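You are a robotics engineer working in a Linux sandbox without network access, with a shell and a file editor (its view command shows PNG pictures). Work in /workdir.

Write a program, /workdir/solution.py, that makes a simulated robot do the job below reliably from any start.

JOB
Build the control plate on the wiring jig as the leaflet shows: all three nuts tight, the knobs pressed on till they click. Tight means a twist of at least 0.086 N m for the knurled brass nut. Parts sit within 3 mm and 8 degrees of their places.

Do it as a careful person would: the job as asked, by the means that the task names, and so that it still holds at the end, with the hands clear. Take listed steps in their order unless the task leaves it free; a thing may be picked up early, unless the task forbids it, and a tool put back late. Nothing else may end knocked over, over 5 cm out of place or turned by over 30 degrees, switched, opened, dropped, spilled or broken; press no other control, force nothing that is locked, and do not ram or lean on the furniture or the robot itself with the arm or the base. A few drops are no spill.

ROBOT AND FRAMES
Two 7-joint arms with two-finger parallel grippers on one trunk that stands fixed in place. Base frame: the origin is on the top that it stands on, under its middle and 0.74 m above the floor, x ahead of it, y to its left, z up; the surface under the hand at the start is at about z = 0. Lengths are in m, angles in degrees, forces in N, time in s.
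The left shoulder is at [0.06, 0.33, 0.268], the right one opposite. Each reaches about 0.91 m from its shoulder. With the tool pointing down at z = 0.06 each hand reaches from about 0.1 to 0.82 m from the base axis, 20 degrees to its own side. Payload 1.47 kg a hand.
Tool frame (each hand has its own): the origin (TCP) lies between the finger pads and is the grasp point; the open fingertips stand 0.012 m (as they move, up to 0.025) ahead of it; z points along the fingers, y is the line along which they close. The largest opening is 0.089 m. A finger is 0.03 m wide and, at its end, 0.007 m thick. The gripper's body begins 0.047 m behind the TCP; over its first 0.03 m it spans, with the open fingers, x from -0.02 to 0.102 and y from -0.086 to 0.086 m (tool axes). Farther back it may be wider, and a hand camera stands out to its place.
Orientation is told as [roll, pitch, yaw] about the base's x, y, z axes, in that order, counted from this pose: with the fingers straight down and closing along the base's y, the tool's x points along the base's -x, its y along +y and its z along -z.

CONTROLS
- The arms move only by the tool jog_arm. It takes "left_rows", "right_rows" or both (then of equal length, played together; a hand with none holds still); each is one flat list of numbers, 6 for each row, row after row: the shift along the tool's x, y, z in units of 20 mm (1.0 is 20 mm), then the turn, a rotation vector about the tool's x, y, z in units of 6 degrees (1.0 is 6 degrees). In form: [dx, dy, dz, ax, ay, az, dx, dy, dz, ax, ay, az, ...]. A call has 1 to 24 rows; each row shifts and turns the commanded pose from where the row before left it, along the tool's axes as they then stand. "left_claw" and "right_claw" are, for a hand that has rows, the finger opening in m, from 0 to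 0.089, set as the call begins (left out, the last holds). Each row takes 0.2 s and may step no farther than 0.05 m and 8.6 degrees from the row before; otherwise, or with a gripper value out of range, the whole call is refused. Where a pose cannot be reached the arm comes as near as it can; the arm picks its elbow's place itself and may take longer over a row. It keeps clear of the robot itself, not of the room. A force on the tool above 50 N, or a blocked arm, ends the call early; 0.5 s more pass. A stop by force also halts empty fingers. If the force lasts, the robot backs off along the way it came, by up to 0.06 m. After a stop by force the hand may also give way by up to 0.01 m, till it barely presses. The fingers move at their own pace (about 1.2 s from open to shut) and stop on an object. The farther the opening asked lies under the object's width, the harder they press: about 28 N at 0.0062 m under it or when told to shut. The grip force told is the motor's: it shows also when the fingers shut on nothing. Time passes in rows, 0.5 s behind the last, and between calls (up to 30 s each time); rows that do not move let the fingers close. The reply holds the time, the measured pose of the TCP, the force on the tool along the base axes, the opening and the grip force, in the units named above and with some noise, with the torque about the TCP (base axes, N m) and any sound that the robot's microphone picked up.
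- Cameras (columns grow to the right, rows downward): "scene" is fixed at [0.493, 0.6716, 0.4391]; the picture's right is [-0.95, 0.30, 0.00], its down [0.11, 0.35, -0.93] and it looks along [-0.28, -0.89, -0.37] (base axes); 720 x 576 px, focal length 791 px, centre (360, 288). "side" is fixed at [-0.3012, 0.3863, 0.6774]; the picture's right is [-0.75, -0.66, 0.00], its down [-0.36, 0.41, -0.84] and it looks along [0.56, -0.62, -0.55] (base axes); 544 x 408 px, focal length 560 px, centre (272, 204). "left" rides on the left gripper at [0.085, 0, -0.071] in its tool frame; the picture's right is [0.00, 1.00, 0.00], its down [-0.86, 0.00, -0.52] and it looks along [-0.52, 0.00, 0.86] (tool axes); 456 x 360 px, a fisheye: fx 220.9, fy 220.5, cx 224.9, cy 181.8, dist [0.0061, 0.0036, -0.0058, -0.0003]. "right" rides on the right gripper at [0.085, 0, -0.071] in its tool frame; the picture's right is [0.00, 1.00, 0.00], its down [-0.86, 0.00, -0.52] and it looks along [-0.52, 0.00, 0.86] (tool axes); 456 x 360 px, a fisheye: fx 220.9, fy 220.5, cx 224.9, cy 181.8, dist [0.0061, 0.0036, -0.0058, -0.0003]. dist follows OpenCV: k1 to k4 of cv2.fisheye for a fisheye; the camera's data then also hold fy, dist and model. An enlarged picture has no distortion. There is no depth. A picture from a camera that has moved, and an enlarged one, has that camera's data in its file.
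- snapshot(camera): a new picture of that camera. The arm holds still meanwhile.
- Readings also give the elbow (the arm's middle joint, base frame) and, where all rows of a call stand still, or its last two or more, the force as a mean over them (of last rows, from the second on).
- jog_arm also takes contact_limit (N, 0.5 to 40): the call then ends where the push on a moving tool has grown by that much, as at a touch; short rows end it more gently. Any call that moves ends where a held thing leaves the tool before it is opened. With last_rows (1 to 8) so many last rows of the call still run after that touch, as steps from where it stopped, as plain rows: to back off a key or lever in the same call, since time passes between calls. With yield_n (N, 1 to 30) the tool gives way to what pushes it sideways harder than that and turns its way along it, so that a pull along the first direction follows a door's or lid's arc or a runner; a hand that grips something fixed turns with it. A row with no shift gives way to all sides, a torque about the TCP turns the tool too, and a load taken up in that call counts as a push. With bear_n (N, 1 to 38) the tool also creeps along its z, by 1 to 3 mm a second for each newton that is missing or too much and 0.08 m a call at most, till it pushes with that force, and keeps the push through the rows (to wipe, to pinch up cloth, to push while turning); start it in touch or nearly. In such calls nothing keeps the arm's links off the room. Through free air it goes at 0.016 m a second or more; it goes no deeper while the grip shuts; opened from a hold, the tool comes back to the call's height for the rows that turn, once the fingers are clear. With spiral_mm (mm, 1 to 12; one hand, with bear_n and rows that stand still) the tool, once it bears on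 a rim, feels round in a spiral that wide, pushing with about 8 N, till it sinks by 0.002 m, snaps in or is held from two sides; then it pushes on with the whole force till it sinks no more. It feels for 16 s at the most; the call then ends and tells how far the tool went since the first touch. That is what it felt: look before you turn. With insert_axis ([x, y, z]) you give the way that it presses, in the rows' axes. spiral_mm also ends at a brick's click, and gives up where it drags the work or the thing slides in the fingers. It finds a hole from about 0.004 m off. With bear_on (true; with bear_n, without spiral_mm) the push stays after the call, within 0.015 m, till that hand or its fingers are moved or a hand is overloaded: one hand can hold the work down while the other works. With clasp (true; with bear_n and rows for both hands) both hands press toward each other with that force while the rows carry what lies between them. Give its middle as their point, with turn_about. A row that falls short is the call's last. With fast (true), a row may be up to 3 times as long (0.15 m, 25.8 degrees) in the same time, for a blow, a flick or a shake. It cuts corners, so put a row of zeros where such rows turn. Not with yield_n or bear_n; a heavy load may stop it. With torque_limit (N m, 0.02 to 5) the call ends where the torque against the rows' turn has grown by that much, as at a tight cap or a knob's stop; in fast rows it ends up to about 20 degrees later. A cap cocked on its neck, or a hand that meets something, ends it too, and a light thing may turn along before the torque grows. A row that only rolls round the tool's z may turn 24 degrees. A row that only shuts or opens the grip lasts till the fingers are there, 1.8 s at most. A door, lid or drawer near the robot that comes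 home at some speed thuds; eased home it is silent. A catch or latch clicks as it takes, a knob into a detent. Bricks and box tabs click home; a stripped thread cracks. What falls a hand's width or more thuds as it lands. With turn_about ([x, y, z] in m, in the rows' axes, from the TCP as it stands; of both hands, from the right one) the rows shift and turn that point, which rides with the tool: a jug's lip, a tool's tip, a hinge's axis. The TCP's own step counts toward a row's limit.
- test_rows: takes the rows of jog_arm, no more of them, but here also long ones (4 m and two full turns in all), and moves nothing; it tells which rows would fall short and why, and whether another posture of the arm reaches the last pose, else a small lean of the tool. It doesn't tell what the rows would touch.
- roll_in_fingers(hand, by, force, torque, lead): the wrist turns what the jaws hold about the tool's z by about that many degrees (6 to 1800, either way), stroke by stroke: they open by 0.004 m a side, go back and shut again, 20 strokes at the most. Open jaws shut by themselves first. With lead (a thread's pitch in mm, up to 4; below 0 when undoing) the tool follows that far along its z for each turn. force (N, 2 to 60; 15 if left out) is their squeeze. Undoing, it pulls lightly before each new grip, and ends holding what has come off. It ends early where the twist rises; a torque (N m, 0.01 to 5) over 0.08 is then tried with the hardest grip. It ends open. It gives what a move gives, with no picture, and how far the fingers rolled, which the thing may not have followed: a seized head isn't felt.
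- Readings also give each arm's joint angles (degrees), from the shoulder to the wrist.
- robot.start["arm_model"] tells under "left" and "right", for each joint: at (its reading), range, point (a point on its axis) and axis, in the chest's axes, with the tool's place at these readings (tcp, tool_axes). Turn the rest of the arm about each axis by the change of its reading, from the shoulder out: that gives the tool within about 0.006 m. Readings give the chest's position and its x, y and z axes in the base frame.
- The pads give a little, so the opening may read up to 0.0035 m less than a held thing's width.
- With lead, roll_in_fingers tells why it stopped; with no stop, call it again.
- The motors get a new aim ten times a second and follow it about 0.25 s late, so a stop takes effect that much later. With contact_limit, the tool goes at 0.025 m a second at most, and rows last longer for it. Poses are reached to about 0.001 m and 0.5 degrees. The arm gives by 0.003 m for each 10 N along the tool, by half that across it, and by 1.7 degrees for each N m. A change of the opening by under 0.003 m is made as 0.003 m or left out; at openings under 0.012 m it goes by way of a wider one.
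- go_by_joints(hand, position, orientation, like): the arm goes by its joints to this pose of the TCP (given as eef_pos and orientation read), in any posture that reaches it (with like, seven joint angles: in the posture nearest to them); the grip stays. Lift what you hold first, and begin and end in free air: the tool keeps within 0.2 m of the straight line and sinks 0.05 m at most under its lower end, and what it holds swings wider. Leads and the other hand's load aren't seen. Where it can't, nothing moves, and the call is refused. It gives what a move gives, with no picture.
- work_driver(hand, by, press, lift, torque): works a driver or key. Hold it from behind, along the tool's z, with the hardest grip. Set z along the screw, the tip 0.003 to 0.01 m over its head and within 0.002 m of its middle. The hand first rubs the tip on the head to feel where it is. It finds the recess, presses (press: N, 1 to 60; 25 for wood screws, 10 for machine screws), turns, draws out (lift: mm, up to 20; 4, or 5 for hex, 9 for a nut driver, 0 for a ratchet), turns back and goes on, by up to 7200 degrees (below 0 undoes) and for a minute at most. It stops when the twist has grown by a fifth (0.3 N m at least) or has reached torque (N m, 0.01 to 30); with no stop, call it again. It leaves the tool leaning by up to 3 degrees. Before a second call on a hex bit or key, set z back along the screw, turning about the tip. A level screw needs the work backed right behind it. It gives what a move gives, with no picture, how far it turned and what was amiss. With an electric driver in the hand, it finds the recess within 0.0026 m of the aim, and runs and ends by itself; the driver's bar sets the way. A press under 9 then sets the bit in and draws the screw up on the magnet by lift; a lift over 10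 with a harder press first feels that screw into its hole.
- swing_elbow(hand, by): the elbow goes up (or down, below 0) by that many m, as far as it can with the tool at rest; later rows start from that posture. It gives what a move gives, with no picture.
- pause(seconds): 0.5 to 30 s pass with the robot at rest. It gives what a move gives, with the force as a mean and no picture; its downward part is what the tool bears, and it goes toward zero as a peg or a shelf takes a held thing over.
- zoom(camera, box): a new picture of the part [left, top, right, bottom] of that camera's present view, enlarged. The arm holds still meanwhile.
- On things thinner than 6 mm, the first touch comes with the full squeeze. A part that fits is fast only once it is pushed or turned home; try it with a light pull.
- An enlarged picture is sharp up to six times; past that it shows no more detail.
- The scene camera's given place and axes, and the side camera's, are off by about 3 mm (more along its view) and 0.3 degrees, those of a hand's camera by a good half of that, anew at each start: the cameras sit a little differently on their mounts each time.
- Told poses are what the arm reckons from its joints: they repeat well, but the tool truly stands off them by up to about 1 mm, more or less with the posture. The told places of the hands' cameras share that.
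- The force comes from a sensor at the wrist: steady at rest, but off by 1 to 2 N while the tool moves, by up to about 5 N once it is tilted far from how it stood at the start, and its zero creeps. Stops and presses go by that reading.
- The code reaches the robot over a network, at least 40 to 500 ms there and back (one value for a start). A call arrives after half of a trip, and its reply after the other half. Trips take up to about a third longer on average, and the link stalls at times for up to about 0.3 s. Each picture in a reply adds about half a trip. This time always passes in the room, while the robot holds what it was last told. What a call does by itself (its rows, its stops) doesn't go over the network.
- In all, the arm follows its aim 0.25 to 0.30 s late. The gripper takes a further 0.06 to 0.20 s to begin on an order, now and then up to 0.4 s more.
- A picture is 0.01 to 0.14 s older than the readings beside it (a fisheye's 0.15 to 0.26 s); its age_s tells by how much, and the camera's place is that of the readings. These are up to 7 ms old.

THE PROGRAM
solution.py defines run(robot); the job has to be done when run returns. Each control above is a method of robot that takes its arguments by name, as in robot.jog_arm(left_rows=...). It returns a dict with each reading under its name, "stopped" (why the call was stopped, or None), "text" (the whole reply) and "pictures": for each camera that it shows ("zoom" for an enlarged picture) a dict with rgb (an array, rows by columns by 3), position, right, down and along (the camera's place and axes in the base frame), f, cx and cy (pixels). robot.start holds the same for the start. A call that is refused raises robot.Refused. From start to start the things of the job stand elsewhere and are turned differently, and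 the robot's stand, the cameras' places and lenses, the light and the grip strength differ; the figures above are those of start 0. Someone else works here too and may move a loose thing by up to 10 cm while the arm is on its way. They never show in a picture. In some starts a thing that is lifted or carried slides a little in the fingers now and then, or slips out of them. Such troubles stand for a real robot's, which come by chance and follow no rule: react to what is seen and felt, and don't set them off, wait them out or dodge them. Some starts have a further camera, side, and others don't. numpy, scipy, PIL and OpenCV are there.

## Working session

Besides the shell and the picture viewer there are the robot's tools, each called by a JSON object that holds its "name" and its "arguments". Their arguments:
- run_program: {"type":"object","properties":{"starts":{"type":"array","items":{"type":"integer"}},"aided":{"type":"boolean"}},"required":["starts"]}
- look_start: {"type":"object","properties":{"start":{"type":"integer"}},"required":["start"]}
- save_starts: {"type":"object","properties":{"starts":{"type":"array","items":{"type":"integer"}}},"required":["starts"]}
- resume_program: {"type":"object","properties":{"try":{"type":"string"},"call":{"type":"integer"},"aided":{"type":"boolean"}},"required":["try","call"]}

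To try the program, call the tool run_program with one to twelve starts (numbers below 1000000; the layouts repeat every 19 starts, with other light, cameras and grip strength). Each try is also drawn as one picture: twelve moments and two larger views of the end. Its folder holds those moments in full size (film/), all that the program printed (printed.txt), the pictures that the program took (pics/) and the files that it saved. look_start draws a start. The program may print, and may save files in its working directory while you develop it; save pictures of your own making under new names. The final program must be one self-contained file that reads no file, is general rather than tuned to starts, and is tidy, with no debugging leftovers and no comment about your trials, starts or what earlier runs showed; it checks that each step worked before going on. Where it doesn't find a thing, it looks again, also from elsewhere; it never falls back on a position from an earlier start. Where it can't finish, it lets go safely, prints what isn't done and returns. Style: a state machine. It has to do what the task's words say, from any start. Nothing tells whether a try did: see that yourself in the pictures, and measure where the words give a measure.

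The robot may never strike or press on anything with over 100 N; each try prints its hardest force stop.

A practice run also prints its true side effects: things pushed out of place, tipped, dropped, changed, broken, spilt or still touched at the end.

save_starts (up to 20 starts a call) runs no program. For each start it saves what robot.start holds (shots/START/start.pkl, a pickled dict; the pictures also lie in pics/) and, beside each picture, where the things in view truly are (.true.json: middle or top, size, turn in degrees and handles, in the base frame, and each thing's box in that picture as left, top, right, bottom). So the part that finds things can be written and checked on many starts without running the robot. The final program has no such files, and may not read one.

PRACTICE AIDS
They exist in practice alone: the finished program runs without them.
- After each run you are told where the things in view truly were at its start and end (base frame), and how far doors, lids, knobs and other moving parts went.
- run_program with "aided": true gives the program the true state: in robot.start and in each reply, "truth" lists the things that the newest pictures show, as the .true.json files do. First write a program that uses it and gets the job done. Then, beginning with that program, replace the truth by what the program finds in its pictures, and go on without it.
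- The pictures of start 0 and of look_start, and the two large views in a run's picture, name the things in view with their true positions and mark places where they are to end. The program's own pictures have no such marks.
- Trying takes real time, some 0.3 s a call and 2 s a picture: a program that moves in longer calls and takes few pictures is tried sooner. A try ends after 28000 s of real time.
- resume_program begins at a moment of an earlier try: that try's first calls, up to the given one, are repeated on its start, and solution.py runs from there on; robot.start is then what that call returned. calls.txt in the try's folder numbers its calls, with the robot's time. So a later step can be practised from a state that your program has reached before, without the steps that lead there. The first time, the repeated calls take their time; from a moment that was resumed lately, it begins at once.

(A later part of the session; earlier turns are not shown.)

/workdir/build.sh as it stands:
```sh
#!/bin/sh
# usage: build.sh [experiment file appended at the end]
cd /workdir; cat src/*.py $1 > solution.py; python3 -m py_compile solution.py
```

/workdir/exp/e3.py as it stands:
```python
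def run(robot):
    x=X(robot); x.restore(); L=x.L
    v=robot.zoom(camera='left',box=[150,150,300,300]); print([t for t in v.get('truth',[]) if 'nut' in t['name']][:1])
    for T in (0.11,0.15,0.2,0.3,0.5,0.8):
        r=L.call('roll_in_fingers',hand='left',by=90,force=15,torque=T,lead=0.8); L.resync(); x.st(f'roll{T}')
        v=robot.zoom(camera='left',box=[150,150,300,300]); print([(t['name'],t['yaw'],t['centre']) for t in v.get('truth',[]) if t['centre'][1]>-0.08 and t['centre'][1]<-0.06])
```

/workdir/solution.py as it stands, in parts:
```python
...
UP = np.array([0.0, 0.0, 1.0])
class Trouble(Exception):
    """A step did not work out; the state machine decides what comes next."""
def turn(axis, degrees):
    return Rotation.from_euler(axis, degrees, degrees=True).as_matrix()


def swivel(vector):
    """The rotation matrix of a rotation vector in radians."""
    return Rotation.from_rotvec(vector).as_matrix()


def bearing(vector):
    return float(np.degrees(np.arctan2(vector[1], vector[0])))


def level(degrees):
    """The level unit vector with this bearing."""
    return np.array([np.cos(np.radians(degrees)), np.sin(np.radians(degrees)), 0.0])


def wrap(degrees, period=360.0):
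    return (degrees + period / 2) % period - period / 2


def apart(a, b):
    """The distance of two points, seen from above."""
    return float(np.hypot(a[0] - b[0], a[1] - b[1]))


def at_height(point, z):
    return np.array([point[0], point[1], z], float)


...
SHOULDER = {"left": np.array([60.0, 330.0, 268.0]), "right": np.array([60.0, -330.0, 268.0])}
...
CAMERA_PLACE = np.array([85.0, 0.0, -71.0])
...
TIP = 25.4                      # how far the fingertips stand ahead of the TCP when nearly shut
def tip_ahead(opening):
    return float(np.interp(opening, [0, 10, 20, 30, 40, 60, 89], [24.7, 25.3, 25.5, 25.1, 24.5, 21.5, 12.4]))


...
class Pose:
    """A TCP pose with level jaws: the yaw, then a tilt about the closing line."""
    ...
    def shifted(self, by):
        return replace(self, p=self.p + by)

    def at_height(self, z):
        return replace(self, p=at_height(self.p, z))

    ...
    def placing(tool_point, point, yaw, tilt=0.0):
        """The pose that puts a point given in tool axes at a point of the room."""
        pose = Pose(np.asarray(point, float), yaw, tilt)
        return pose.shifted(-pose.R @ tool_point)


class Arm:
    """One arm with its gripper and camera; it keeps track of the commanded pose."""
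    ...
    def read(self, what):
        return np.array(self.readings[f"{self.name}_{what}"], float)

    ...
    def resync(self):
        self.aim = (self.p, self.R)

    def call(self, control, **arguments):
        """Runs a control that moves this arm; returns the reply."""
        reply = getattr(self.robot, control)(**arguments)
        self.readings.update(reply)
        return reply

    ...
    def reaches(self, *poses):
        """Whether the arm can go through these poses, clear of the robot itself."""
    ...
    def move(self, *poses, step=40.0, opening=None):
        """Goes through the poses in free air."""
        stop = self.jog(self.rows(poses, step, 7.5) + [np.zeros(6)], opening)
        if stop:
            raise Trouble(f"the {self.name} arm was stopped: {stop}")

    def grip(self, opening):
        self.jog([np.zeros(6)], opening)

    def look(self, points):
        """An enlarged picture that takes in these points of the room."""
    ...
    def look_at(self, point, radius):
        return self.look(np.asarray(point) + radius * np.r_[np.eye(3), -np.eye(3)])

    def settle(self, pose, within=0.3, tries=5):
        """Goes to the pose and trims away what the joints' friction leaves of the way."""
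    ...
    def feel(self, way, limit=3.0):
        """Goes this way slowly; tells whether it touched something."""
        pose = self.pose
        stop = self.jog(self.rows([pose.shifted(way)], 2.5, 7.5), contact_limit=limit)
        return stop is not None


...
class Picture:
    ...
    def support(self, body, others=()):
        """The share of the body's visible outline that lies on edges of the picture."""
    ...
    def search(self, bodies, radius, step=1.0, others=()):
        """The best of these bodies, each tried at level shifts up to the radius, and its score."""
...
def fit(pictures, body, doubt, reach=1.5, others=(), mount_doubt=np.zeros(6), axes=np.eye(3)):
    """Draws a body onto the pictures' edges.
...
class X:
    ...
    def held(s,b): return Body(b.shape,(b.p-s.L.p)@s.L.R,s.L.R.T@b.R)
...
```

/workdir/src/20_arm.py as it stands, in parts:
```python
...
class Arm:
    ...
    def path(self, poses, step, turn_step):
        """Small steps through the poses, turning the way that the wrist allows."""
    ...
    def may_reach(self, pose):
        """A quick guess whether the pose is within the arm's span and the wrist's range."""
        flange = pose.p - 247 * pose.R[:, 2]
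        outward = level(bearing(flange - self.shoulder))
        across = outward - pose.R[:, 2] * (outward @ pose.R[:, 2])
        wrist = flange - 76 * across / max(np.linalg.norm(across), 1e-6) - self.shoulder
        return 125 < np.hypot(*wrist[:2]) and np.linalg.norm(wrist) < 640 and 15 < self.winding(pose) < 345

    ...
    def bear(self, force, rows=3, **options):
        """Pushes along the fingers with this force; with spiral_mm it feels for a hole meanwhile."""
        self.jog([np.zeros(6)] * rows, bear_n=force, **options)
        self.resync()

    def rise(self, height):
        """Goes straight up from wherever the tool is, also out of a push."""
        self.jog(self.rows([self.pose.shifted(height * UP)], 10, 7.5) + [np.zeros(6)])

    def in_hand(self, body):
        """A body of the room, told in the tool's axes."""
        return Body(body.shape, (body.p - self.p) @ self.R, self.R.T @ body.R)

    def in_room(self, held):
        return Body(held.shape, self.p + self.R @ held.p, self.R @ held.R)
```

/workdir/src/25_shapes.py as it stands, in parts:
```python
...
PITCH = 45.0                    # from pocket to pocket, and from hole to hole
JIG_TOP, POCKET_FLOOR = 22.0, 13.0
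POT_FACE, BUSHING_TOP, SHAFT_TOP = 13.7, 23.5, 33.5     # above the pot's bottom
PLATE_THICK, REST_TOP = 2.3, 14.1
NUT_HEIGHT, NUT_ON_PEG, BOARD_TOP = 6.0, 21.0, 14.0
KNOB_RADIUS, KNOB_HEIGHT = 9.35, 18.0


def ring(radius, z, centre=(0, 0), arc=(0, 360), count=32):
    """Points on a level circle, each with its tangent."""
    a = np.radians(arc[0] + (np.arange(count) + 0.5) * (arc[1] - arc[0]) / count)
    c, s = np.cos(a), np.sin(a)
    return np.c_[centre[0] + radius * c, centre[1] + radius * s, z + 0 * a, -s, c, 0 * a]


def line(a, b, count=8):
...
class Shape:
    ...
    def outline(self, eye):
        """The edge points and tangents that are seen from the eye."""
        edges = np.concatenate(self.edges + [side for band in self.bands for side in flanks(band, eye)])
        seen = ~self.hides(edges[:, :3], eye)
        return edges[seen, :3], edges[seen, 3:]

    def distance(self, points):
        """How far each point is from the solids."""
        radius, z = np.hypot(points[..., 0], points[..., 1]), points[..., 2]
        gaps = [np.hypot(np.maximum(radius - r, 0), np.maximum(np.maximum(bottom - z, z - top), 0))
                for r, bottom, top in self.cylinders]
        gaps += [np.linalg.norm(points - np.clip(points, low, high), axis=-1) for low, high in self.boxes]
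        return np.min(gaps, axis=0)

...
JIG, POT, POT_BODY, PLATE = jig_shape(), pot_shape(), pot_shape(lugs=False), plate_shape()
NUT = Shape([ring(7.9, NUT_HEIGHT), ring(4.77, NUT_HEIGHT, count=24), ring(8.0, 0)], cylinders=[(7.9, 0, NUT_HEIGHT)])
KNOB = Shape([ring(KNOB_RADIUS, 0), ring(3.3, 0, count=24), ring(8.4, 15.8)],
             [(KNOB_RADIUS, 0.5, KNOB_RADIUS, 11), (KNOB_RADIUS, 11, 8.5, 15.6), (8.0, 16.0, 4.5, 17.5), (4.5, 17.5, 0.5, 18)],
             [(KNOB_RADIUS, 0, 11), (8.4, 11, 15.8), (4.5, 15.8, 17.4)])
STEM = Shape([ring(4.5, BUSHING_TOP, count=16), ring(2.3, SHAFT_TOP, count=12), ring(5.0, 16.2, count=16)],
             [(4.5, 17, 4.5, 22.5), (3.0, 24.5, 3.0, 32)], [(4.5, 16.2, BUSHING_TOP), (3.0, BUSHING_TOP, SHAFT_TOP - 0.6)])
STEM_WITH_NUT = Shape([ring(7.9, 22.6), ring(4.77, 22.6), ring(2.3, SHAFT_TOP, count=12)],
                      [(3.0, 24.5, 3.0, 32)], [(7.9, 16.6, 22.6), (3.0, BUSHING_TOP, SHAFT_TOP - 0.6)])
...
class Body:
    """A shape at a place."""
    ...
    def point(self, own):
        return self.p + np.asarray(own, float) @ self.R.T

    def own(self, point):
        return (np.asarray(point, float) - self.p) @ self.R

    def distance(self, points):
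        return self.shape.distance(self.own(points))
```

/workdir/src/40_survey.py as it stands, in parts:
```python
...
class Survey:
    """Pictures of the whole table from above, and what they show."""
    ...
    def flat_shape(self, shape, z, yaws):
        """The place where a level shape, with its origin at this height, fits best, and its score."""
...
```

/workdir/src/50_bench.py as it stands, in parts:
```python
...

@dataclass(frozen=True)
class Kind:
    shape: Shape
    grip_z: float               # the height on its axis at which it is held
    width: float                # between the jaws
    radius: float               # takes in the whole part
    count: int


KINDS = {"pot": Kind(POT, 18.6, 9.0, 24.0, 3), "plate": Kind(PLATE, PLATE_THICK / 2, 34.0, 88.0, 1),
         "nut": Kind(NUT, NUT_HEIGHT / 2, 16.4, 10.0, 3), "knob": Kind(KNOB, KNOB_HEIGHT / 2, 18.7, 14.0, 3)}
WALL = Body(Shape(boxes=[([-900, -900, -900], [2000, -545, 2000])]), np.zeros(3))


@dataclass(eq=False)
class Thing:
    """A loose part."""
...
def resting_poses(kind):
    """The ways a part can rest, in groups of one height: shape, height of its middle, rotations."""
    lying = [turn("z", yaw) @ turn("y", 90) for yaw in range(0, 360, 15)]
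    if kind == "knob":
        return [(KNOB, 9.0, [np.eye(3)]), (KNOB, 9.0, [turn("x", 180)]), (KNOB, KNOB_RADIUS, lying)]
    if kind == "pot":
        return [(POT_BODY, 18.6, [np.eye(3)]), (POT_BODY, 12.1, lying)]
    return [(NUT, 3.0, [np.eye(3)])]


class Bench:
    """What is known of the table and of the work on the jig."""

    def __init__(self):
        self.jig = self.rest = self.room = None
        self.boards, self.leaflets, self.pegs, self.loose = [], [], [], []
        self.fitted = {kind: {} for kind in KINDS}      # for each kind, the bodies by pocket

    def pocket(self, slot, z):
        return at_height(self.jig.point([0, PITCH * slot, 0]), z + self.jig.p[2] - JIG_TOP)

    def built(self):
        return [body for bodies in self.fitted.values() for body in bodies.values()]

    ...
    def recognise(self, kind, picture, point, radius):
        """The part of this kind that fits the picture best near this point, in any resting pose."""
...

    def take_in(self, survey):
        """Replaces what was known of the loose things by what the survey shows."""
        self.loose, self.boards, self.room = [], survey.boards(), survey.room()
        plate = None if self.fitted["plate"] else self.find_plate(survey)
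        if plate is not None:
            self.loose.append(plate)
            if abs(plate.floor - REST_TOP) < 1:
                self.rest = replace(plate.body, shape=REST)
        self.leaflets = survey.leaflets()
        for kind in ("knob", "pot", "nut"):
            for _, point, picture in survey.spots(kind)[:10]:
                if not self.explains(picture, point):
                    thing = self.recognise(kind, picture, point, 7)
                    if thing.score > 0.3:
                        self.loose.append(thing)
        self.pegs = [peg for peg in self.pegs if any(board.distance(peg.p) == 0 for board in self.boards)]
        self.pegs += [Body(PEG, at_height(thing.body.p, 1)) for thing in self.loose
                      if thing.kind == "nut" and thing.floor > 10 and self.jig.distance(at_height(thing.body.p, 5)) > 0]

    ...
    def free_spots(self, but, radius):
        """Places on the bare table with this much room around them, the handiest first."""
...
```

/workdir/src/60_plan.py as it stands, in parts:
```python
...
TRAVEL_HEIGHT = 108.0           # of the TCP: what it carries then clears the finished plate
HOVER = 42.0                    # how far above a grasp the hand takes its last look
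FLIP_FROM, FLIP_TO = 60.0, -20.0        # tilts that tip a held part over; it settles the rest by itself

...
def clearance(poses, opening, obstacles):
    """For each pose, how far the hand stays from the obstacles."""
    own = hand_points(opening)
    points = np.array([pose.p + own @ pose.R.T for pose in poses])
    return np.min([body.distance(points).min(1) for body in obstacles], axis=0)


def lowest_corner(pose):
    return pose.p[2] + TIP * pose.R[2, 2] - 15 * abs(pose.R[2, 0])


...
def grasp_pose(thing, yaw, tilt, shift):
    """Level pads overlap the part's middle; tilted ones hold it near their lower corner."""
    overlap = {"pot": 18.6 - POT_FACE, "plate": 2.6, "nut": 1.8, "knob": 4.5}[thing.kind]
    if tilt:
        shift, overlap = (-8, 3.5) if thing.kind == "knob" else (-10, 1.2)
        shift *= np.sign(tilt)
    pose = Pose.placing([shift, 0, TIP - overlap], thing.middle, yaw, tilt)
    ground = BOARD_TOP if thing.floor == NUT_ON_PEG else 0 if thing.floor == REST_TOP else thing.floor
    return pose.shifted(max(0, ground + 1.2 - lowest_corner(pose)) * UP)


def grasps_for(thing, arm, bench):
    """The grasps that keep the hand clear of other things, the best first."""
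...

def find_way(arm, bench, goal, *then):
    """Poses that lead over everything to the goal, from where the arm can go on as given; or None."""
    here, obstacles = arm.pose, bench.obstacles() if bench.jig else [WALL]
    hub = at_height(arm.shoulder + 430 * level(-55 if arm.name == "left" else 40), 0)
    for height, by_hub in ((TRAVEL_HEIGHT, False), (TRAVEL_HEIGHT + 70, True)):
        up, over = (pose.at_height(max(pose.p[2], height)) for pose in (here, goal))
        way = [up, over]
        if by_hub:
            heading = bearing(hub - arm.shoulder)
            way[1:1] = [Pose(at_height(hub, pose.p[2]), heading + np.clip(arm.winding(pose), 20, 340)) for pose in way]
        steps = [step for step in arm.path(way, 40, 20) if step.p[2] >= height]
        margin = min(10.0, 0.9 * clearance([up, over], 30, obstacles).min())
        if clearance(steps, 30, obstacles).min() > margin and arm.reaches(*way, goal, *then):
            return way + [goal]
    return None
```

```bash
cd /workdir; cat > src/70_job.py <<'EOF'


# ------------------------------------------------------------------ the job

SLOTS = (0, -1, 1)
TIGHT = 0.13                    # N m; the job asks for 0.086 at least
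PATIENCE = 30                   # how many troubles are put up with
NUT_DOWN, NUT_LANDED = 29.3, 34.5           # heights of a nut's bottom: tight, and on the first thread
KNOB_DOWN, KNOB_LANDED = 37.0, 38.2         # heights of a knob's bottom: clicked, and just put on
PLATE_DOWN = POCKET_FLOOR + POT_FACE


class Job:
    """The state machine: each state is a method that returns the next one, or None at the end."""

    def __init__(self, robot):
        readings = dict(robot.start)
        self.robot = robot
        self.left, self.right = Arm(robot, "left", readings), Arm(robot, "right", readings)
        self.arm, self.bench = self.left, Bench()       # the other arm is parked
        self.thing = self.grasp = self.held = self.slot = self.last_survey = None
        self.tight, self.clicked = set(), set()
        self.surveys = self.troubles = 0
        self.calibrated = self.trued = False

    def run(self):
        state = self.prepare
        while state is not None:
            try:
                log(f"--- {state.__name__} t={self.left.readings['clock']:.0f}") #D
                state = state()
            except (Trouble, self.robot.Refused) as trouble:
                print(f"Trouble in {state.__name__}: {trouble}")
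                log(f"TROUBLE in {state.__name__}: {trouble}") #D
                self.troubles += 1
                state = self.recover if self.troubles < PATIENCE else self.give_up if state != self.give_up else None
        print("Not done: " + "; ".join(self.missing()) if self.missing() else "The control plate is built.")

    def missing(self):
        fitted = self.bench.fitted
        counts = (("pots not in the jig", 3 - len(fitted["pot"])), ("plate not on the pots", 1 - len(fitted["plate"])),
                  ("nuts not tight", 3 - len(self.tight)), ("knobs not clicked", 3 - len(self.clicked)))
        return [f"{count} {what}" for what, count in counts if count]

    # Helpers that the states share.

    def go(self, goal, *then):
        """Takes the working hand over everything to the goal."""
        way = find_way(self.arm, self.bench, goal, *then)
        if way is None:
            raise Trouble(f"the {self.arm.name} hand has no way to {goal.p.round()}")
        self.arm.move(*way)

    def change_arms(self):
        arm = self.arm
        self.go(hub_pose(arm, 250, arm.winding(arm.pose)))
        park(arm)
        self.arm = self.right if arm is self.left else self.left
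        self.arm.move(aside(self.arm), hub_pose(self.arm, 250, 180), opening=0)

    def over_slot(self, height, yaw):
        self.go(Pose(at_height(self.bench.pocket(self.slot, 0), height), yaw))

    def check_hold(self):
        if not self.arm.squeezing or abs(self.arm.opening - KINDS[self.thing.kind].width) > 3:
            raise Trouble(f"the fingers do not hold the {self.thing.kind}: they are {self.arm.opening:.1f} mm apart")

    def let_go(self):
        """Opens the fingers a little and lifts them off the part."""
        self.held = None
        self.arm.grip(KINDS[self.thing.kind].width + 9)
        self.arm.rise(20)

    def see_held(self, also):
        """Looks how the part sits in the fingers; the picture takes in these points as well."""
        arm, kind = self.arm, KINDS[self.thing.kind]
        self.check_hold()
        expected = arm.in_room(self.held)
        picture = arm.look(np.r_[expected.point(corners(*kind.extent)), also])
        body, score = find_in_hand(picture, expected, arm.R, kind)
        self.held = arm.in_hand(body)
        log(f"held {self.held.p} moved {(body.p - expected.p) @ arm.R} lean {body.lean:.1f} yaw {body.yaw:.1f} s{score:.2f}") #D
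        show(picture, "held", body) #D
        return picture, body, score > 0.4 and body.lean < 4

    def lower_onto(self, pose, stages, seat, force, spiral):
        """Lowers the held part from this pose till its bottom is below the height of its seat.

        The hand is trimmed back onto its line at each of the stages, given as heights of the part.
        """
        arm = self.arm

        def bottom():
            return arm.in_room(self.held).p[2]

        def line_at(z):
            return pose.shifted((z - (pose.p + pose.R @ self.held.p)[2]) * UP)

        for start, end in zip(stages, stages[1:]):
            arm.settle(line_at(start))
            touched = arm.feel((end - start) * UP)
            log(f"  lowered to {bottom():.1f} touch {touched} off {(arm.p - pose.p)[:2]}") #D
            if touched and bottom() > seat:
                arm.bear(force, spiral_mm=spiral)
                log(f"  spiral to {bottom():.1f} off {(arm.p - pose.p)[:2]} {arm.readings['stopped']}") #D
                self.check_hold()
                break
        if bottom() > seat:
            raise Trouble(f"the {self.thing.kind} stays {bottom() - seat:.1f} mm too high")

    def seated(self, kind, slot):
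        """Looks from above whether a part of this kind sits at its place, and notes that down."""
        arm, bench = self.arm, self.bench
        bench.fitted[kind].pop(slot, None)
        self.go(Pose(at_height(bench.pocket(slot, 0), TRAVEL_HEIGHT), 0 if kind == "plate" else arm.pose.yaw))
        picture = arm.look(bench.place(kind, slot).point(1.15 * corners(*KINDS[kind].extent)))
        body = bench.find_seated(kind, slot, picture)
        if body is not None:
            bench.fitted[kind][slot] = body
        return body is not None

    def finish_fitting(self):
        self.let_go()
        if not self.seated(self.thing.kind, self.slot):
            raise Trouble(f"the {self.thing.kind} is not at its place")
        return self.choose

    # The states.

    def prepare(self):
        park(self.right)
        return self.survey

    def survey(self):
        """Photographs the table patch by patch; every other time, from other places."""
        if self.arm is not self.left:
            self.change_arms()
        arm, tiles = self.arm, []
        self.surveys += 1
        for middle, pose in survey_poses(self.surveys % 2 == 0):
            if not tiles and self.bench.jig is not None:
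                self.go(hub_pose(arm, 250, 50))
            arm.move(pose, opening=0)
            tiles.append((middle, arm.look(middle + corners(TILE, TILE, 0, 20))))
        self.last_survey = Survey(tiles)
        return self.take_stock if self.calibrated else self.calibrate

    def calibrate(self):
        """Finds the jig and, by looking at it from all sides, how the left camera sits on its mount."""
        arm, pictures = self.arm, []
        jig, score = self.last_survey.flat_shape(JIG, JIG_TOP, range(160, 201, 2))
        if score < 0.55:
            raise Trouble("the jig is not in sight")
        self.bench.jig = jig
        heading = bearing(jig.p - arm.shoulder)
        for winding, height in ((55, 200), (55, 85), (145, 85), (235, 85), (325, 85), (145, 200)):
            arm.move(Pose(at_height(jig.p, height), heading + winding), opening=89)
            pictures.append(arm.look(jig.point(corners(30, 70 if height < 100 else 105, 0, 0))))
        jig = fit(pictures, jig, [3, 3, 0.5, 0.1, 0.1, 2], reach=5, mount_doubt=np.array([2, 2, 2, 0.2, 0.2, 0.2]))
        log(f"jig {jig.p} {jig.yaw:.1f} s{score:.2f}", [round(picture.support(jig), 2) for picture in pictures], arm.mount[:3], np.degrees(arm.mount[3:])) #D
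        if np.median([picture.support(jig) for picture in pictures]) < 0.45:
            arm.mount = np.zeros(6)
            raise Trouble("the pictures of the jig do not agree")
        self.bench.jig, self.calibrated = jig, True
        return self.take_stock

    def take_stock(self):
        self.bench.take_in(self.last_survey)
        log_bench(self.bench) #D
        return self.choose

    def choose(self):
        """Takes up the next step in the leaflet's order."""
        bench = self.bench
        kind = next((name for name, kind in KINDS.items() if len(bench.fitted[name]) < kind.count), None)
        unfinished = [(self.tighten, slot) for slot in bench.fitted["nut"] if slot not in self.tight]
        unfinished += [(self.press, slot) for slot in bench.fitted["knob"] if slot not in self.clicked]
        if self.arm is not self.left:
            self.change_arms()
        if unfinished:
            state, self.slot = unfinished[0]
            return state
        if kind in ("knob", None) and not self.trued:
            return self.true_up
        if kind is None:
            return self.retire
        self.slot = next(slot for slot in SLOTS if slot not in bench.fitted[kind])
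        self.thing = bench.next_part(kind)
        if self.thing is None:
            raise Trouble(f"no {kind} is in sight")
        return self.approach

    def approach(self):
        """Brings a hand over the part, and looks again till the planned grasp holds good."""
        bench = self.bench
        for attempt in range(5):
            self.grasp, way = choose_grasp(self.thing, self.arm, bench)
            if way is None and self.arm is self.left and self.thing.kind != "plate":
                self.change_arms()
                self.grasp, way = choose_grasp(self.thing, self.arm, bench)
            if way is None:
                self.thing.spoilt.clear()
                raise Trouble(f"there is no way to take the {self.thing.kind} at {self.thing.middle.round()}")
            log(f"grasp {self.arm.name} {self.thing.kind} {self.grasp.pose.p} yaw {self.grasp.pose.yaw:.0f} tilt {self.grasp.pose.tilt} open {self.grasp.opening} cost {self.grasp.cost:.1f}") #D
            if attempt and np.linalg.norm(self.arm.p - way[-1].p) < 15 and Rotation.from_matrix(self.arm.R.T @ way[-1].R).magnitude() < 0.3:
                return self.take
            self.arm.move(*way, opening=self.grasp.opening)
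            if not bench.look_again(self.thing, self.arm):
                raise Trouble(f"the {self.thing.kind} is no longer at {self.thing.middle.round()}")
        raise Trouble(f"the looks at the {self.thing.kind} do not agree")

    def take(self):
        """Feels down to the grasp, shuts the fingers and lifts the part."""
        arm, thing, pose = self.arm, self.thing, self.grasp.pose
        lands = thing.kind == "pot" and pose.tilt == 0      # the fingertips come to rest on the pot
        thing.spoilt.append(pose)
        arm.move(pose.shifted(HOVER * UP), opening=self.grasp.opening)
        arm.feel(-(HOVER - 6) * UP, step=4)
        if arm.p[2] < pose.p[2] + 8:
            arm.settle(pose.shifted(6 * UP), within=0.5)
            arm.feel(-(6 + 3 * lands) * UP)
        log(f"at grasp off {arm.p - pose.p}") #D
        if arm.p[2] > pose.p[2] + 2.2:
            raise Trouble(f"the fingers met something {arm.p[2] - pose.p[2]:.0f} mm above the grasp")
        arm.grip(max(KINDS[thing.kind].width - 10, 0))
        log(f"width {arm.opening:.1f}") #D
        self.check_hold()
        self.held = arm.in_hand(thing.body)
        self.held.p[1] -= self.held.point([0, 0, KINDS[thing.kind].grip_z])[1]
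        self.bench.loose.remove(thing)
        arm.move(arm.pose.shifted(12 * UP), step=3)
        ready = arm is self.left and pose.tilt == 0 and thing.posture == "upright" and thing.kind == self.bench.due()
        return getattr(self, f"fit_{thing.kind}") if ready else self.set_down

    def set_down(self):
        """Puts the held part on a free place, from where the left hand can take it well."""
        arm, thing = self.arm, self.thing
        self.check_hold()
        way, floor = choose_place(thing, self.held, self.grasp.then_tilt, arm, self.left, self.bench)
        if way is None:
            raise Trouble(f"there is no place to put the {thing.kind}")
        arm.move(*way)
        touched = arm.feel(-(LANDING + 3) * UP, limit=2.5)
        thing.body, thing.floor, thing.spoilt = comes_to_rest(thing.kind, arm.in_room(self.held), floor), floor, []
        log(f"set down at {arm.in_room(self.held).p} lean {arm.in_room(self.held).lean:.0f} touch {touched}") #D
        self.bench.loose.append(thing)
        self.let_go()
        self.thing = None
        return self.choose

    def fit_pot(self):
        arm, bench = self.arm, self.bench
        pocket = bench.pocket(self.slot, JIG_TOP)
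        self.over_slot(88, arm.pose.yaw + bench.jig.yaw - arm.in_room(self.held).yaw)
        picture, pot, straight = self.see_held(pocket + corners(24, 24, 0, 0))
        if not straight:
            return self.set_down
        jig = fit([picture], bench.jig, [1, 1, 0, 0, 0, 0.2], others=[pot] + bench.built())
        log(f"jig here {jig.p - bench.jig.p}") #D
        pose = Pose.placing(self.held.p, pocket + jig.p - bench.jig.p, arm.pose.yaw + wrap(jig.yaw - pot.yaw))
        self.lower_onto(pose, (JIG_TOP + 2.5, POCKET_FLOOR - 3), POCKET_FLOOR + 2.2, force=8, spiral=3)
        return self.finish_fitting()

    def fit_plate(self):
        arm, bench = self.arm, self.bench
        self.over_slot(84, bench.jig.yaw - 90)
        picture, plate, straight = self.see_held(bench.jig.point(corners(20, 60, 0, 0)))
        if not straight:
            return self.set_down
        stems = np.array([bench.fitted["pot"][slot].point([0, 0, BUSHING_TOP]) for slot in (-1, 0, 1)])
        yaw = arm.pose.yaw + wrap(bearing(stems[2] - stems[0]) - 90 - plate.yaw, 180)
        pose = Pose.placing(self.held.p, stems.mean(0), yaw)
        self.lower_onto(pose, (50, 39, PLATE_DOWN - 3), PLATE_DOWN + 2.2, force=4, spiral=2)
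        return self.finish_fitting()

    def fit_nut(self):
        arm, bench = self.arm, self.bench
        self.over_slot(84, rolling_yaw(bench))
        picture, nut, straight = self.see_held(bench.pocket(self.slot, 0) + corners(12, 12, 28, 48))
        if not straight:
            return self.set_down
        stem = bench.find_stem(STEM, self.slot, picture, [nut])
        pose = Pose.placing(self.held.p, stem.p, arm.pose.yaw)
        self.lower_onto(pose, (49, 39.5, NUT_LANDED - 3), NUT_LANDED + 1.3, force=4, spiral=2)
        bench.fitted["nut"][self.slot] = Body(NUT, at_height(stem.p, NUT_LANDED))
        centred, self.held = np.hypot(*self.held.p[:2]) < 1.2, None
        return self.roll if centred else self.tighten

    def tighten(self):
        """Takes hold anew of a nut that is on its thread."""
        arm, bench = self.arm, self.bench
        arm.grip(26)
        self.over_slot(TRAVEL_HEIGHT, rolling_yaw(bench))
        if not self.seated("nut", self.slot):
            raise Trouble("the nut is not on its thread")
        nut = bench.fitted["nut"][self.slot]
        pose = Pose(nut.p + (TIP + 1.2) * UP, arm.pose.yaw)
        arm.settle(pose.shifted(8 * UP))
        arm.feel(-8 * UP)
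        return self.roll

    def roll(self):
        """Runs the nut down its thread till the twist has risen, twice over."""
        arm, stops = self.arm, 0
        for _ in range(5):
            reply = arm.call("roll_in_fingers", hand=arm.name, by=90 if stops else 1800, force=15, torque=TIGHT, lead=0.8)
            arm.resync()
            log(f"rolled {reply.get('fingers rolled')} at {arm.p - self.bench.pocket(self.slot, 0)} yaw {arm.pose.yaw:.0f} {reply['stopped']}") #D
            stops += "rose to the torque" in (reply["stopped"] or "")
            if stops == 2 or (reply["stopped"] and not stops):
                break
        low = arm.p[2] < NUT_DOWN + TIP + 2.8
        arm.rise(20)
        if not (self.seated("nut", self.slot) and stops == 2 and low):
            raise Trouble("the nut did not come tight")
        self.tight.add(self.slot)
        return self.choose

    def true_up(self):
        """Slides the plate, with its pots, back against the pockets' walls if it has crept toward the slots."""
        arm, bench = self.arm, self.bench
        for _ in range(3):
            if not self.seated("plate", 0):
                raise Trouble("the plate is not at its place")
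            plate = bench.fitted["plate"][0]
            creep = max(apart(plate.point([0, end, 0]), bench.jig.point([0, end, 0])) for end in (-PITCH, PITCH))
            log(f"creep {creep:.1f}") #D
            if creep < 1.3:
                break
            pose = Pose(at_height(bench.jig.point([0.3, 0, 0]), PLATE_DOWN - 1.5 + tip_ahead(34)), bench.jig.yaw - 90)
            arm.move(pose.at_height(TRAVEL_HEIGHT), pose.shifted(20 * UP), opening=50)
            arm.settle(pose.shifted(8 * UP))
            arm.feel(-8 * UP)
            arm.grip(31)
            arm.settle(pose)
            arm.grip(44)
            arm.rise(20)
        self.trued = True
        return self.choose

    def fit_knob(self):
        arm, bench = self.arm, self.bench
        self.over_slot(96, bench.jig.yaw - 90)
        picture, knob, straight = self.see_held(bench.pocket(self.slot, 0) + corners(12, 12, 28, 48))
        if not straight:
            return self.set_down
        stem = bench.find_stem(STEM_WITH_NUT, self.slot, picture, [knob])
        pose = Pose.placing(self.held.p, stem.p, arm.pose.yaw)
        arm.heard.clear()
        self.lower_onto(pose, (50, KNOB_DOWN - 2), KNOB_LANDED + 3, force=5, spiral=2.5)
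        return self.finish_fitting()

    def press(self):
        """Presses the knob with the shut fingertips, harder each time, till it clicks."""
        arm, knob = self.arm, self.bench.fitted["knob"][self.slot]
        pose = Pose(at_height(knob.p, KNOB_LANDED + KNOB_HEIGHT + tip_ahead(0)), self.bench.jig.yaw - 90)
        self.go(pose.shifted(20 * UP))
        arm.move(pose.shifted(6 * UP), opening=0)
        arm.feel(-12 * UP)
        log(f"knob top {arm.p[2] - tip_ahead(0):.1f} {arm.heard}") #D
        for force in (15, 26, 38, 38):
            if any("snap" in sound for sound in arm.heard):
                break
            arm.bear(force, rows=6)
            log(f"  pressed {force} {arm.p[2] - tip_ahead(0):.1f} {arm.read('force')} {arm.heard}") #D
        snapped = any("snap" in sound for sound in arm.heard)
        arm.rise(25)
        if not (self.seated("knob", self.slot) and snapped):
            raise Trouble("the knob did not click")
        self.clicked.add(self.slot)
        self.trued = len(self.clicked) < 3
        return self.choose

    def retire(self):
        self.go(hub_pose(self.arm, 250, 120))

    def recover(self):
        """Gets the hand free, sees whether the part has reached its place anyhow, and looks at the table anew."""
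        arm = self.arm
        arm.resync()
        if self.held is not None and arm.squeezing:
            arm.rise(max(0, 85 - arm.p[2]))
            return self.set_down
        self.held = None
        if arm.squeezing:
            arm.grip(arm.opening + 8)
        arm.rise(max(0, TRAVEL_HEIGHT - arm.p[2]))
        if self.calibrated and arm is self.left:
            for kind, slot in self.bench.doubtful():
                self.seated(kind, slot)
        return self.survey

    def give_up(self):
        """Lays down what the hand holds, right where it is, and lifts the hand clear."""
        arm = self.arm
        arm.resync()
        if arm.squeezing:
            if self.held is not None:
                arm.feel(-arm.p[2] * UP)
            arm.grip(arm.opening + 9)
        arm.rise(100)


def run(robot):
    Job(robot).run()
EOF
python3 - <<'EOF'
p='/workdir/src/50_bench.py'; s=open(p).read()
s=s.replace('''    radius: float               # takes in the whole part
    count: int


KINDS = {"pot": Kind(POT, 18.6, 9.0, 24.0, 3), "plate": Kind(PLATE, PLATE_THICK / 2, 34.0, 88.0, 1),
         "nut": Kind(NUT, NUT_HEIGHT / 2, 16.4, 10.0, 3), "knob": Kind(KNOB, KNOB_HEIGHT / 2, 18.7, 14.0, 3)}
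''','''    extent: tuple               # a box that takes in the part: half sides, bottom and top
    seats: tuple                # the heights at which its bottom may be, once it is on the jig
    count: int


KINDS = {"pot": Kind(POT, 18.6, 9.0, (22, 14, 0, SHAFT_TOP), (POCKET_FLOOR,), 3),
         "plate": Kind(PLATE, PLATE_THICK / 2, 34.0, (20, 86, 0, PLATE_THICK), (PLATE_DOWN,), 1),
         "nut": Kind(NUT, NUT_HEIGHT / 2, 16.4, (12, 12, 0, NUT_HEIGHT), np.linspace(NUT_DOWN, NUT_LANDED, 6), 3),
         "knob": Kind(KNOB, KNOB_HEIGHT / 2, 18.7, (13, 13, 0, KNOB_HEIGHT), (KNOB_DOWN, KNOB_LANDED), 3)}
''')
s=s.replace('''class Bench:
''','''def comes_to_rest(kind, body, floor):
    """How a part will stand when it is let go like this."""
    axis = body.R[:, 2]
    lean = 90 * round(body.lean / 90)
    R = turn("z", bearing(axis) if lean == 90 else body.yaw) @ turn("y", lean)
    middle = min(resting_poses(kind), key=lambda group: abs(group[2][0][2, 2] - R[2, 2]))[1]
    grip_z = KINDS[kind].grip_z
    return Body(body.shape, at_height(body.point([0, 0, grip_z]), floor + middle) - grip_z * R[:, 2], R)


def find_in_hand(picture, expected, tool_axes, kind):
    """The held part as the picture shows it, and its support; it may have slid between the pads."""
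    middle = expected.point([0, 0, kind.grip_z])
    guesses = []
    for along, down, tilt in product(range(-8, 9, 2), range(-4, 9, 2), range(-24, 25, 6)):
        spin = swivel(np.radians(tilt) * tool_axes[:, 1])
        guesses.append(Body(expected.shape, middle + tool_axes @ [along, 0, down] + spin @ (expected.p - middle), spin @ expected.R))
    doubt = [2, 0.5, 0.5, 1, 3, 4 * (kind.shape in (POT, PLATE))]
    body = fit([picture], expected, doubt, axes=tool_axes)
    score = picture.support(body)
    if score < 0.6:
        slid = fit([picture], picture.search(guesses, 0, 2)[0], doubt, axes=tool_axes)
        if picture.support(slid) > score + 0.1:
            return slid, picture.support(slid)
    return body, score


class Bench:
''')
s=s.replace('''    def built(self):''','''    def place(self, kind, slot):
        return Body(KINDS[kind].shape, self.pocket(slot, KINDS[kind].seats[0]), self.jig.R)

    def due(self):
        """The kind of part that is to be fitted next, or None."""
        return next((name for name, kind in KINDS.items() if len(self.fitted[name]) < kind.count), None)

    def doubtful(self):
        """The places on the jig at which a mishap may have changed something."""
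        kind = self.due()
        places = [(kind, slot) for slot in SLOTS[:KINDS[kind].count] if slot not in self.fitted[kind]] if kind else []
        return [("pot", slot) for slot in self.fitted["pot"] if kind in ("pot", "plate")] + places

    def next_part(self, kind):
        """The loose part of this kind that is nearest to the jig, or what is in the plate's way."""
        parts = sorted((thing for thing in self.loose if thing.kind == kind), key=lambda thing: -thing.score)
        parts = parts[:KINDS[kind].count - len(self.fitted[kind])]
        if kind == "plate" and parts:
            riders = [thing for thing in self.loose if thing.floor == parts[0].floor + PLATE_THICK]
            return (riders + parts)[0]
        return min(parts, key=lambda thing: self.jig.distance(thing.middle), default=None)

    def built(self):''')
s=s.replace('''    def take_in(self, survey):''','''    def look_again(self, thing, arm):
        """Corrects what is known of a loose part by a close picture; tells whether it is still there."""
        if thing.kind == "plate":
            picture = arm.look(thing.body.point(1.1 * corners(*KINDS["plate"].extent)))
            others = [other.body for other in self.loose if other is not thing]
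            body, _ = picture.search([replace(thing.body, R=turn("z", a) @ thing.body.R) for a in range(-4, 5)], 8, 1, others)
            body = fit([picture], body, [2, 2, 0.3, 0, 0, 2], others=others)
            seen = Thing("plate", body, thing.floor, picture.support(body, others))
        else:
            picture = arm.look_at(thing.middle, 14 + max(KINDS[thing.kind].extent[:2]))
            seen = self.recognise(thing.kind, picture, thing.middle, 12)
        log(f"look {thing.kind} {seen.posture} {seen.middle} moved {seen.middle - thing.middle} yaw {seen.body.yaw:.0f} floor {seen.floor} s{seen.score:.2f}") #D
        show(picture, "look", seen.body) #D
        if seen.score < 0.42:
            return False
        thing.body, thing.floor, thing.score = seen.body, seen.floor, seen.score
        return True

    def find_stem(self, shape, slot, picture, others):
        """Where the threaded stem of a fitted pot stands."""
        stem, _ = picture.search([Body(shape, self.pocket(slot, POCKET_FLOOR))], 5, 0.5, others)
        stem = fit([picture], stem, [1, 1, 0.1, 0, 0, 0], reach=1, others=others)
        log(f"stem {stem.p - self.pocket(slot, POCKET_FLOOR)} s{picture.support(stem, others):.2f}") #D
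        show(picture, "stem", stem, others=others) #D
        if picture.support(stem, others) < 0.35:
            raise Trouble("the pot's stem is not in sight")
        return stem

    def find_seated(self, kind, slot, picture):
        """The part of this kind that the picture shows at its place on the jig, or None."""
        place, found = self.place(kind, slot), []
        others = {"pot": [self.jig], "nut": [Body(STEM, self.pocket(slot, POCKET_FLOOR))]}.get(kind, [])
        for z in KINDS[kind].seats:
            body, _ = picture.search([replace(place, p=self.pocket(slot, z))], 5, 0.5, others)
            doubt = {"pot": [1, 1, 0.2, 2, 2, 4], "plate": [1, 1, 0.2, 1, 1, 2]}.get(kind, [1, 1, 0.2, 0, 0, 0])
            body = fit([picture], body, doubt, reach=1, others=others)
            found.append((picture.support(body, others), body))
        score, body = max(found, key=lambda pair: pair[0])
        log(f"seated? {kind} {slot} off {body.p - place.p} lean {body.lean:.1f} yaw {wrap(body.yaw - place.yaw):.1f} s{score:.2f}") #D
        show(picture, "seat", body, others=others) #D
        return body if score > 0.42 and body.lean < 4 and apart(body.p, place.p) < (2.5 if kind == "pot" else 5) else None

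    def take_in(self, survey):''')
s=s.replace('''        return [(POT_BODY, 18.6, [np.eye(3)]), (POT_BODY, 12.1, lying)]
    return [(NUT, 3.0, [np.eye(3)])]''','''        return [(POT_BODY, 18.6, [np.eye(3)]), (POT_BODY, 12.1, lying)]
    return [(KINDS[kind].shape, KINDS[kind].grip_z, [np.eye(3)])]''')
open(p,'w').write(s)

p='/workdir/src/25_shapes.py'; s=open(p).read()
s=s.replace('''KNOB_RADIUS, KNOB_HEIGHT = 9.35, 18.0
''','''KNOB_RADIUS, KNOB_HEIGHT = 9.35, 18.0
PLATE_DOWN = POCKET_FLOOR + POT_FACE
NUT_DOWN, NUT_LANDED = 29.3, 34.5           # heights of a nut's bottom: tight, and on the first thread
KNOB_DOWN, KNOB_LANDED = 37.0, 38.2         # heights of a knob's bottom: clicked, and just put on
SLOTS = (0, -1, 1)              # the pockets, in pitches from the middle one


def corners(half_x, half_y, bottom, top):
    return np.array(list(product((-half_x, half_x), (-half_y, half_y), (bottom, top))), float)
''').replace("@dataclass\nclass Shape","@dataclass(eq=False)\nclass Shape")
open(p,'w').write(s)

p='/workdir/src/70_job.py'; s=open(p).read()
s=s.replace('SLOTS = (0, -1, 1)\n','').replace('''NUT_DOWN, NUT_LANDED = 29.3, 34.5           # heights of a nut's bottom: tight, and on the first thread
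KNOB_DOWN, KNOB_LANDED = 37.0, 38.2         # heights of a knob's bottom: clicked, and just put on
PLATE_DOWN = POCKET_FLOOR + POT_FACE
''','').replace('''        kind = next((name for name, kind in KINDS.items() if len(bench.fitted[name]) < kind.count), None)
''','''        kind = bench.due()
''')
open(p,'w').write(s)

p='/workdir/src/60_plan.py'; s=open(p).read()
a=s.index('def find_way(')
s=s[:a]+'''def rolling_yaw(bench):
    """The yaw from which the left wrist has room for long strokes on a nut."""
    return bearing(bench.jig.p - SHOULDER["left"]) + 265


def hub_pose(arm, height, winding):
    """A pose over the middle of the table, from which the arm gets anywhere."""
    heading = -55 if arm.name == "left" else 42
    return Pose(at_height(arm.shoulder + 400 * level(heading), height), heading + np.clip(winding, 20, 340))


def aside(arm):
    return Pose(at_height(arm.shoulder + [300, 0, 0], 420), 90)


def park(arm):
    """Folds the arm upward over its own shoulder, out of the other one's way."""
    arm.move(aside(arm))
    arm.call("swing_elbow", hand=arm.name, by=0.3)
    arm.move(Pose(at_height(arm.shoulder + [70, 0, 0], 560), 90))


def survey_poses(from_elsewhere):
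    """The middles of the table's patches, each with a pose from which the left camera sees it."""
    shift = np.array([15, -45, -30]) * from_elsewhere
    strips = [(70, 205, 18), (270, 270, 12), (470, 345, 5)]       # the patch's x, the camera's x, the tilt
    for y in (190, -10, -210, -410):
        for x, eye_x, tilt in strips:
            eye = np.array([eye_x, np.clip(y, -110 if x > 400 else -150, 130), 400]) + shift
            yield np.array([x, y, 0.0]), Pose.placing(CAMERA_PLACE, eye, 0, tilt)
        strips.reverse()


def find_way(arm, bench, goal, *then):
    """Poses that lead over everything to the goal, from where the arm can go on as given; or None."""
    here, obstacles = arm.pose, bench.obstacles()
    if apart(here.p, goal.p) < 15 and abs(arm.winding(goal) - arm.winding(here)) < 20 and abs(here.tilt - goal.tilt) < 2:
        return [goal] if not then or arm.reaches(goal, *then) else None
    for height, by_hub in ((TRAVEL_HEIGHT, False), (TRAVEL_HEIGHT + 70, True)):
        up, over = (pose.at_height(max(pose.p[2], height)) for pose in (here, goal))
        way = [up] + [hub_pose(arm, pose.p[2], arm.winding(pose)) for pose in (up, over) if by_hub] + [over]
        steps = [step for step in arm.path(way, 40, 20) if step.p[2] >= height]
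        margin = min(10.0, 0.9 * clearance([up, over], 30, obstacles).min())
        if clearance(steps, 30, obstacles).min() > margin and arm.reaches(*way, goal, *then):
            return way + [goal]
    return None


def choose_grasp(thing, arm, bench):
    """The best grasp that the arm can reach, and the way to just above it; or two Nones."""
    failed = []
    for grasp in grasps_for(thing, arm, bench):
        pose = grasp.pose
        if not any(pose.tilt == other.tilt and abs(wrap(pose.yaw - other.yaw)) < 40 for other in failed):
            way = find_way(arm, bench, pose.shifted(HOVER * UP), pose)
            if way is not None:
                return grasp, way
            failed.append(pose)
    return None, None


def choose_place(thing, held, tilt, arm, left, bench):
    """The way to just above a good place for a held part, and the height of that place; or two Nones."""
    kind, options = KINDS[thing.kind], []
    if thing.kind == "plate" and bench.rest is not None:
        places = [(bench.rest.p, [bench.rest.yaw + 90, bench.rest.yaw + 270])]
    else:
        places = [(spot, range(0, 360, 30)) for spot in bench.free_spots(thing, np.hypot(*kind.extent[:2]) + 12)[:8]]
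    for spot, yaws in places:
        for yaw in sorted(yaws, key=lambda yaw: abs(arm.winding(Pose(spot, yaw)) - 180)):
            pose = Pose.placing(held.point([0, 0, kind.grip_z]), spot, yaw, tilt)
            body = Body(held.shape, pose.p + pose.R @ held.p, pose.R @ held.R)
            pose = pose.shifted((spot[2] - body.lowest()) * UP)
            then = Thing(thing.kind, comes_to_rest(thing.kind, body, spot[2]), spot[2])
            if arm.may_reach(pose) and clearance([pose], kind.width + 9, bench.obstacles())[0] > (1 if spot[2] else 6):
                options.append((grasp_cost(then, left, bench), len(options), pose, spot[2]))
                break
    for _, _, pose, floor in sorted(options, key=lambda option: option[0] + 0.3 * option[1]):
        way = find_way(arm, bench, pose.shifted(LANDING * UP), pose)
        if way is not None:
            return way, floor
    return None, None


def grasp_cost(thing, arm, bench):
    return min((grasp.cost for grasp in grasps_for(thing, arm, bench)), default=100)
'''
s=s.replace('''FLIP_FROM, FLIP_TO''','''LANDING = 16.0                  # from how far above the table a part is put down by feel
FLIP_FROM, FLIP_TO''',1)
s=s.replace('''    pose = Pose.placing([shift, 0, TIP - overlap], thing.middle, yaw, tilt)
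    ground = BOARD_TOP if thing.floor == NUT_ON_PEG else 0 if thing.floor == REST_TOP else thing.floor
    return pose.shifted(max(0, ground + 1.2 - lowest_corner(pose)) * UP)''','''    tip = tip_ahead(KINDS[thing.kind].width)
    pose = Pose.placing([shift, 0, tip - overlap], thing.middle, yaw, tilt)
    ground = BOARD_TOP if thing.floor == NUT_ON_PEG else 0 if thing.floor == REST_TOP else thing.floor
    return pose.shifted(max(0, ground + 1.2 - lowest_corner(pose, tip)) * UP)''')
s=s.replace('''def lowest_corner(pose):
    return pose.p[2] + TIP * pose.R[2, 2]''','''def lowest_corner(pose, tip):
    return pose.p[2] + tip * pose.R[2, 2]''')
open(p,'w').write(s)

p='/workdir/src/25_shapes.py'; s=open(p).read()
s=s.replace('''    def distance(self, points):
        return self.shape.distance(self.own(points))''','''    def distance(self, points):
        return self.shape.distance(self.own(points))

    def lowest(self):
        rims = [ring(radius, z)[:, :3] for radius, *ends in self.shape.cylinders for z in ends]
        rims += [np.array(list(product(*zip(*box))), float) for box in self.shape.boxes]
        return self.point(np.concatenate(rims))[:, 2].min()''')
open(p,'w').write(s)
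EOF
cat > src/15_debug.py <<'EOF'
np.set_printoptions(precision=1, suppress=True, linewidth=200) #D
SHOWN = [0] #D
def log(*words): #D
    with open("log.txt", "a") as f: print(*words, file=f) #D
def show(picture, tag, *bodies, others=()): #D
    im = picture.rgb[..., ::-1].copy(); SHOWN[0] += 1 #D
    for b in bodies: #D
        for a in picture.outline(b, others)[1]: cv2.circle(im, (int(a[0] * 16), int(a[1] * 16)), 12, (0, 255, 0), -1, cv2.LINE_AA, 4) #D
    cv2.imwrite(f"v{SHOWN[0]:03d}_{tag}.jpg", im); log(f"      [v{SHOWN[0]:03d}]") #D
def log_bench(b): #D
    for t in b.loose: log(f"  {t.kind} {t.posture} {t.middle} yaw {t.body.yaw:.0f} floor {t.floor} s{t.score:.2f}") #D
    log("  boards", [(x.p[:2].round().tolist(), (2 * x.shape.boxes[0][1][:2]).round().tolist()) for x in b.boards], "leaflets", [(x.p[:2].round().tolist(), round(x.yaw), round(x.shape.boxes[0][1][1])) for x in b.leaflets]) #D
EOF
./build.sh; python3 -m pyflakes solution.py 2>/dev/null; wc -l solution.py
```

```text
1556 solution.py
```

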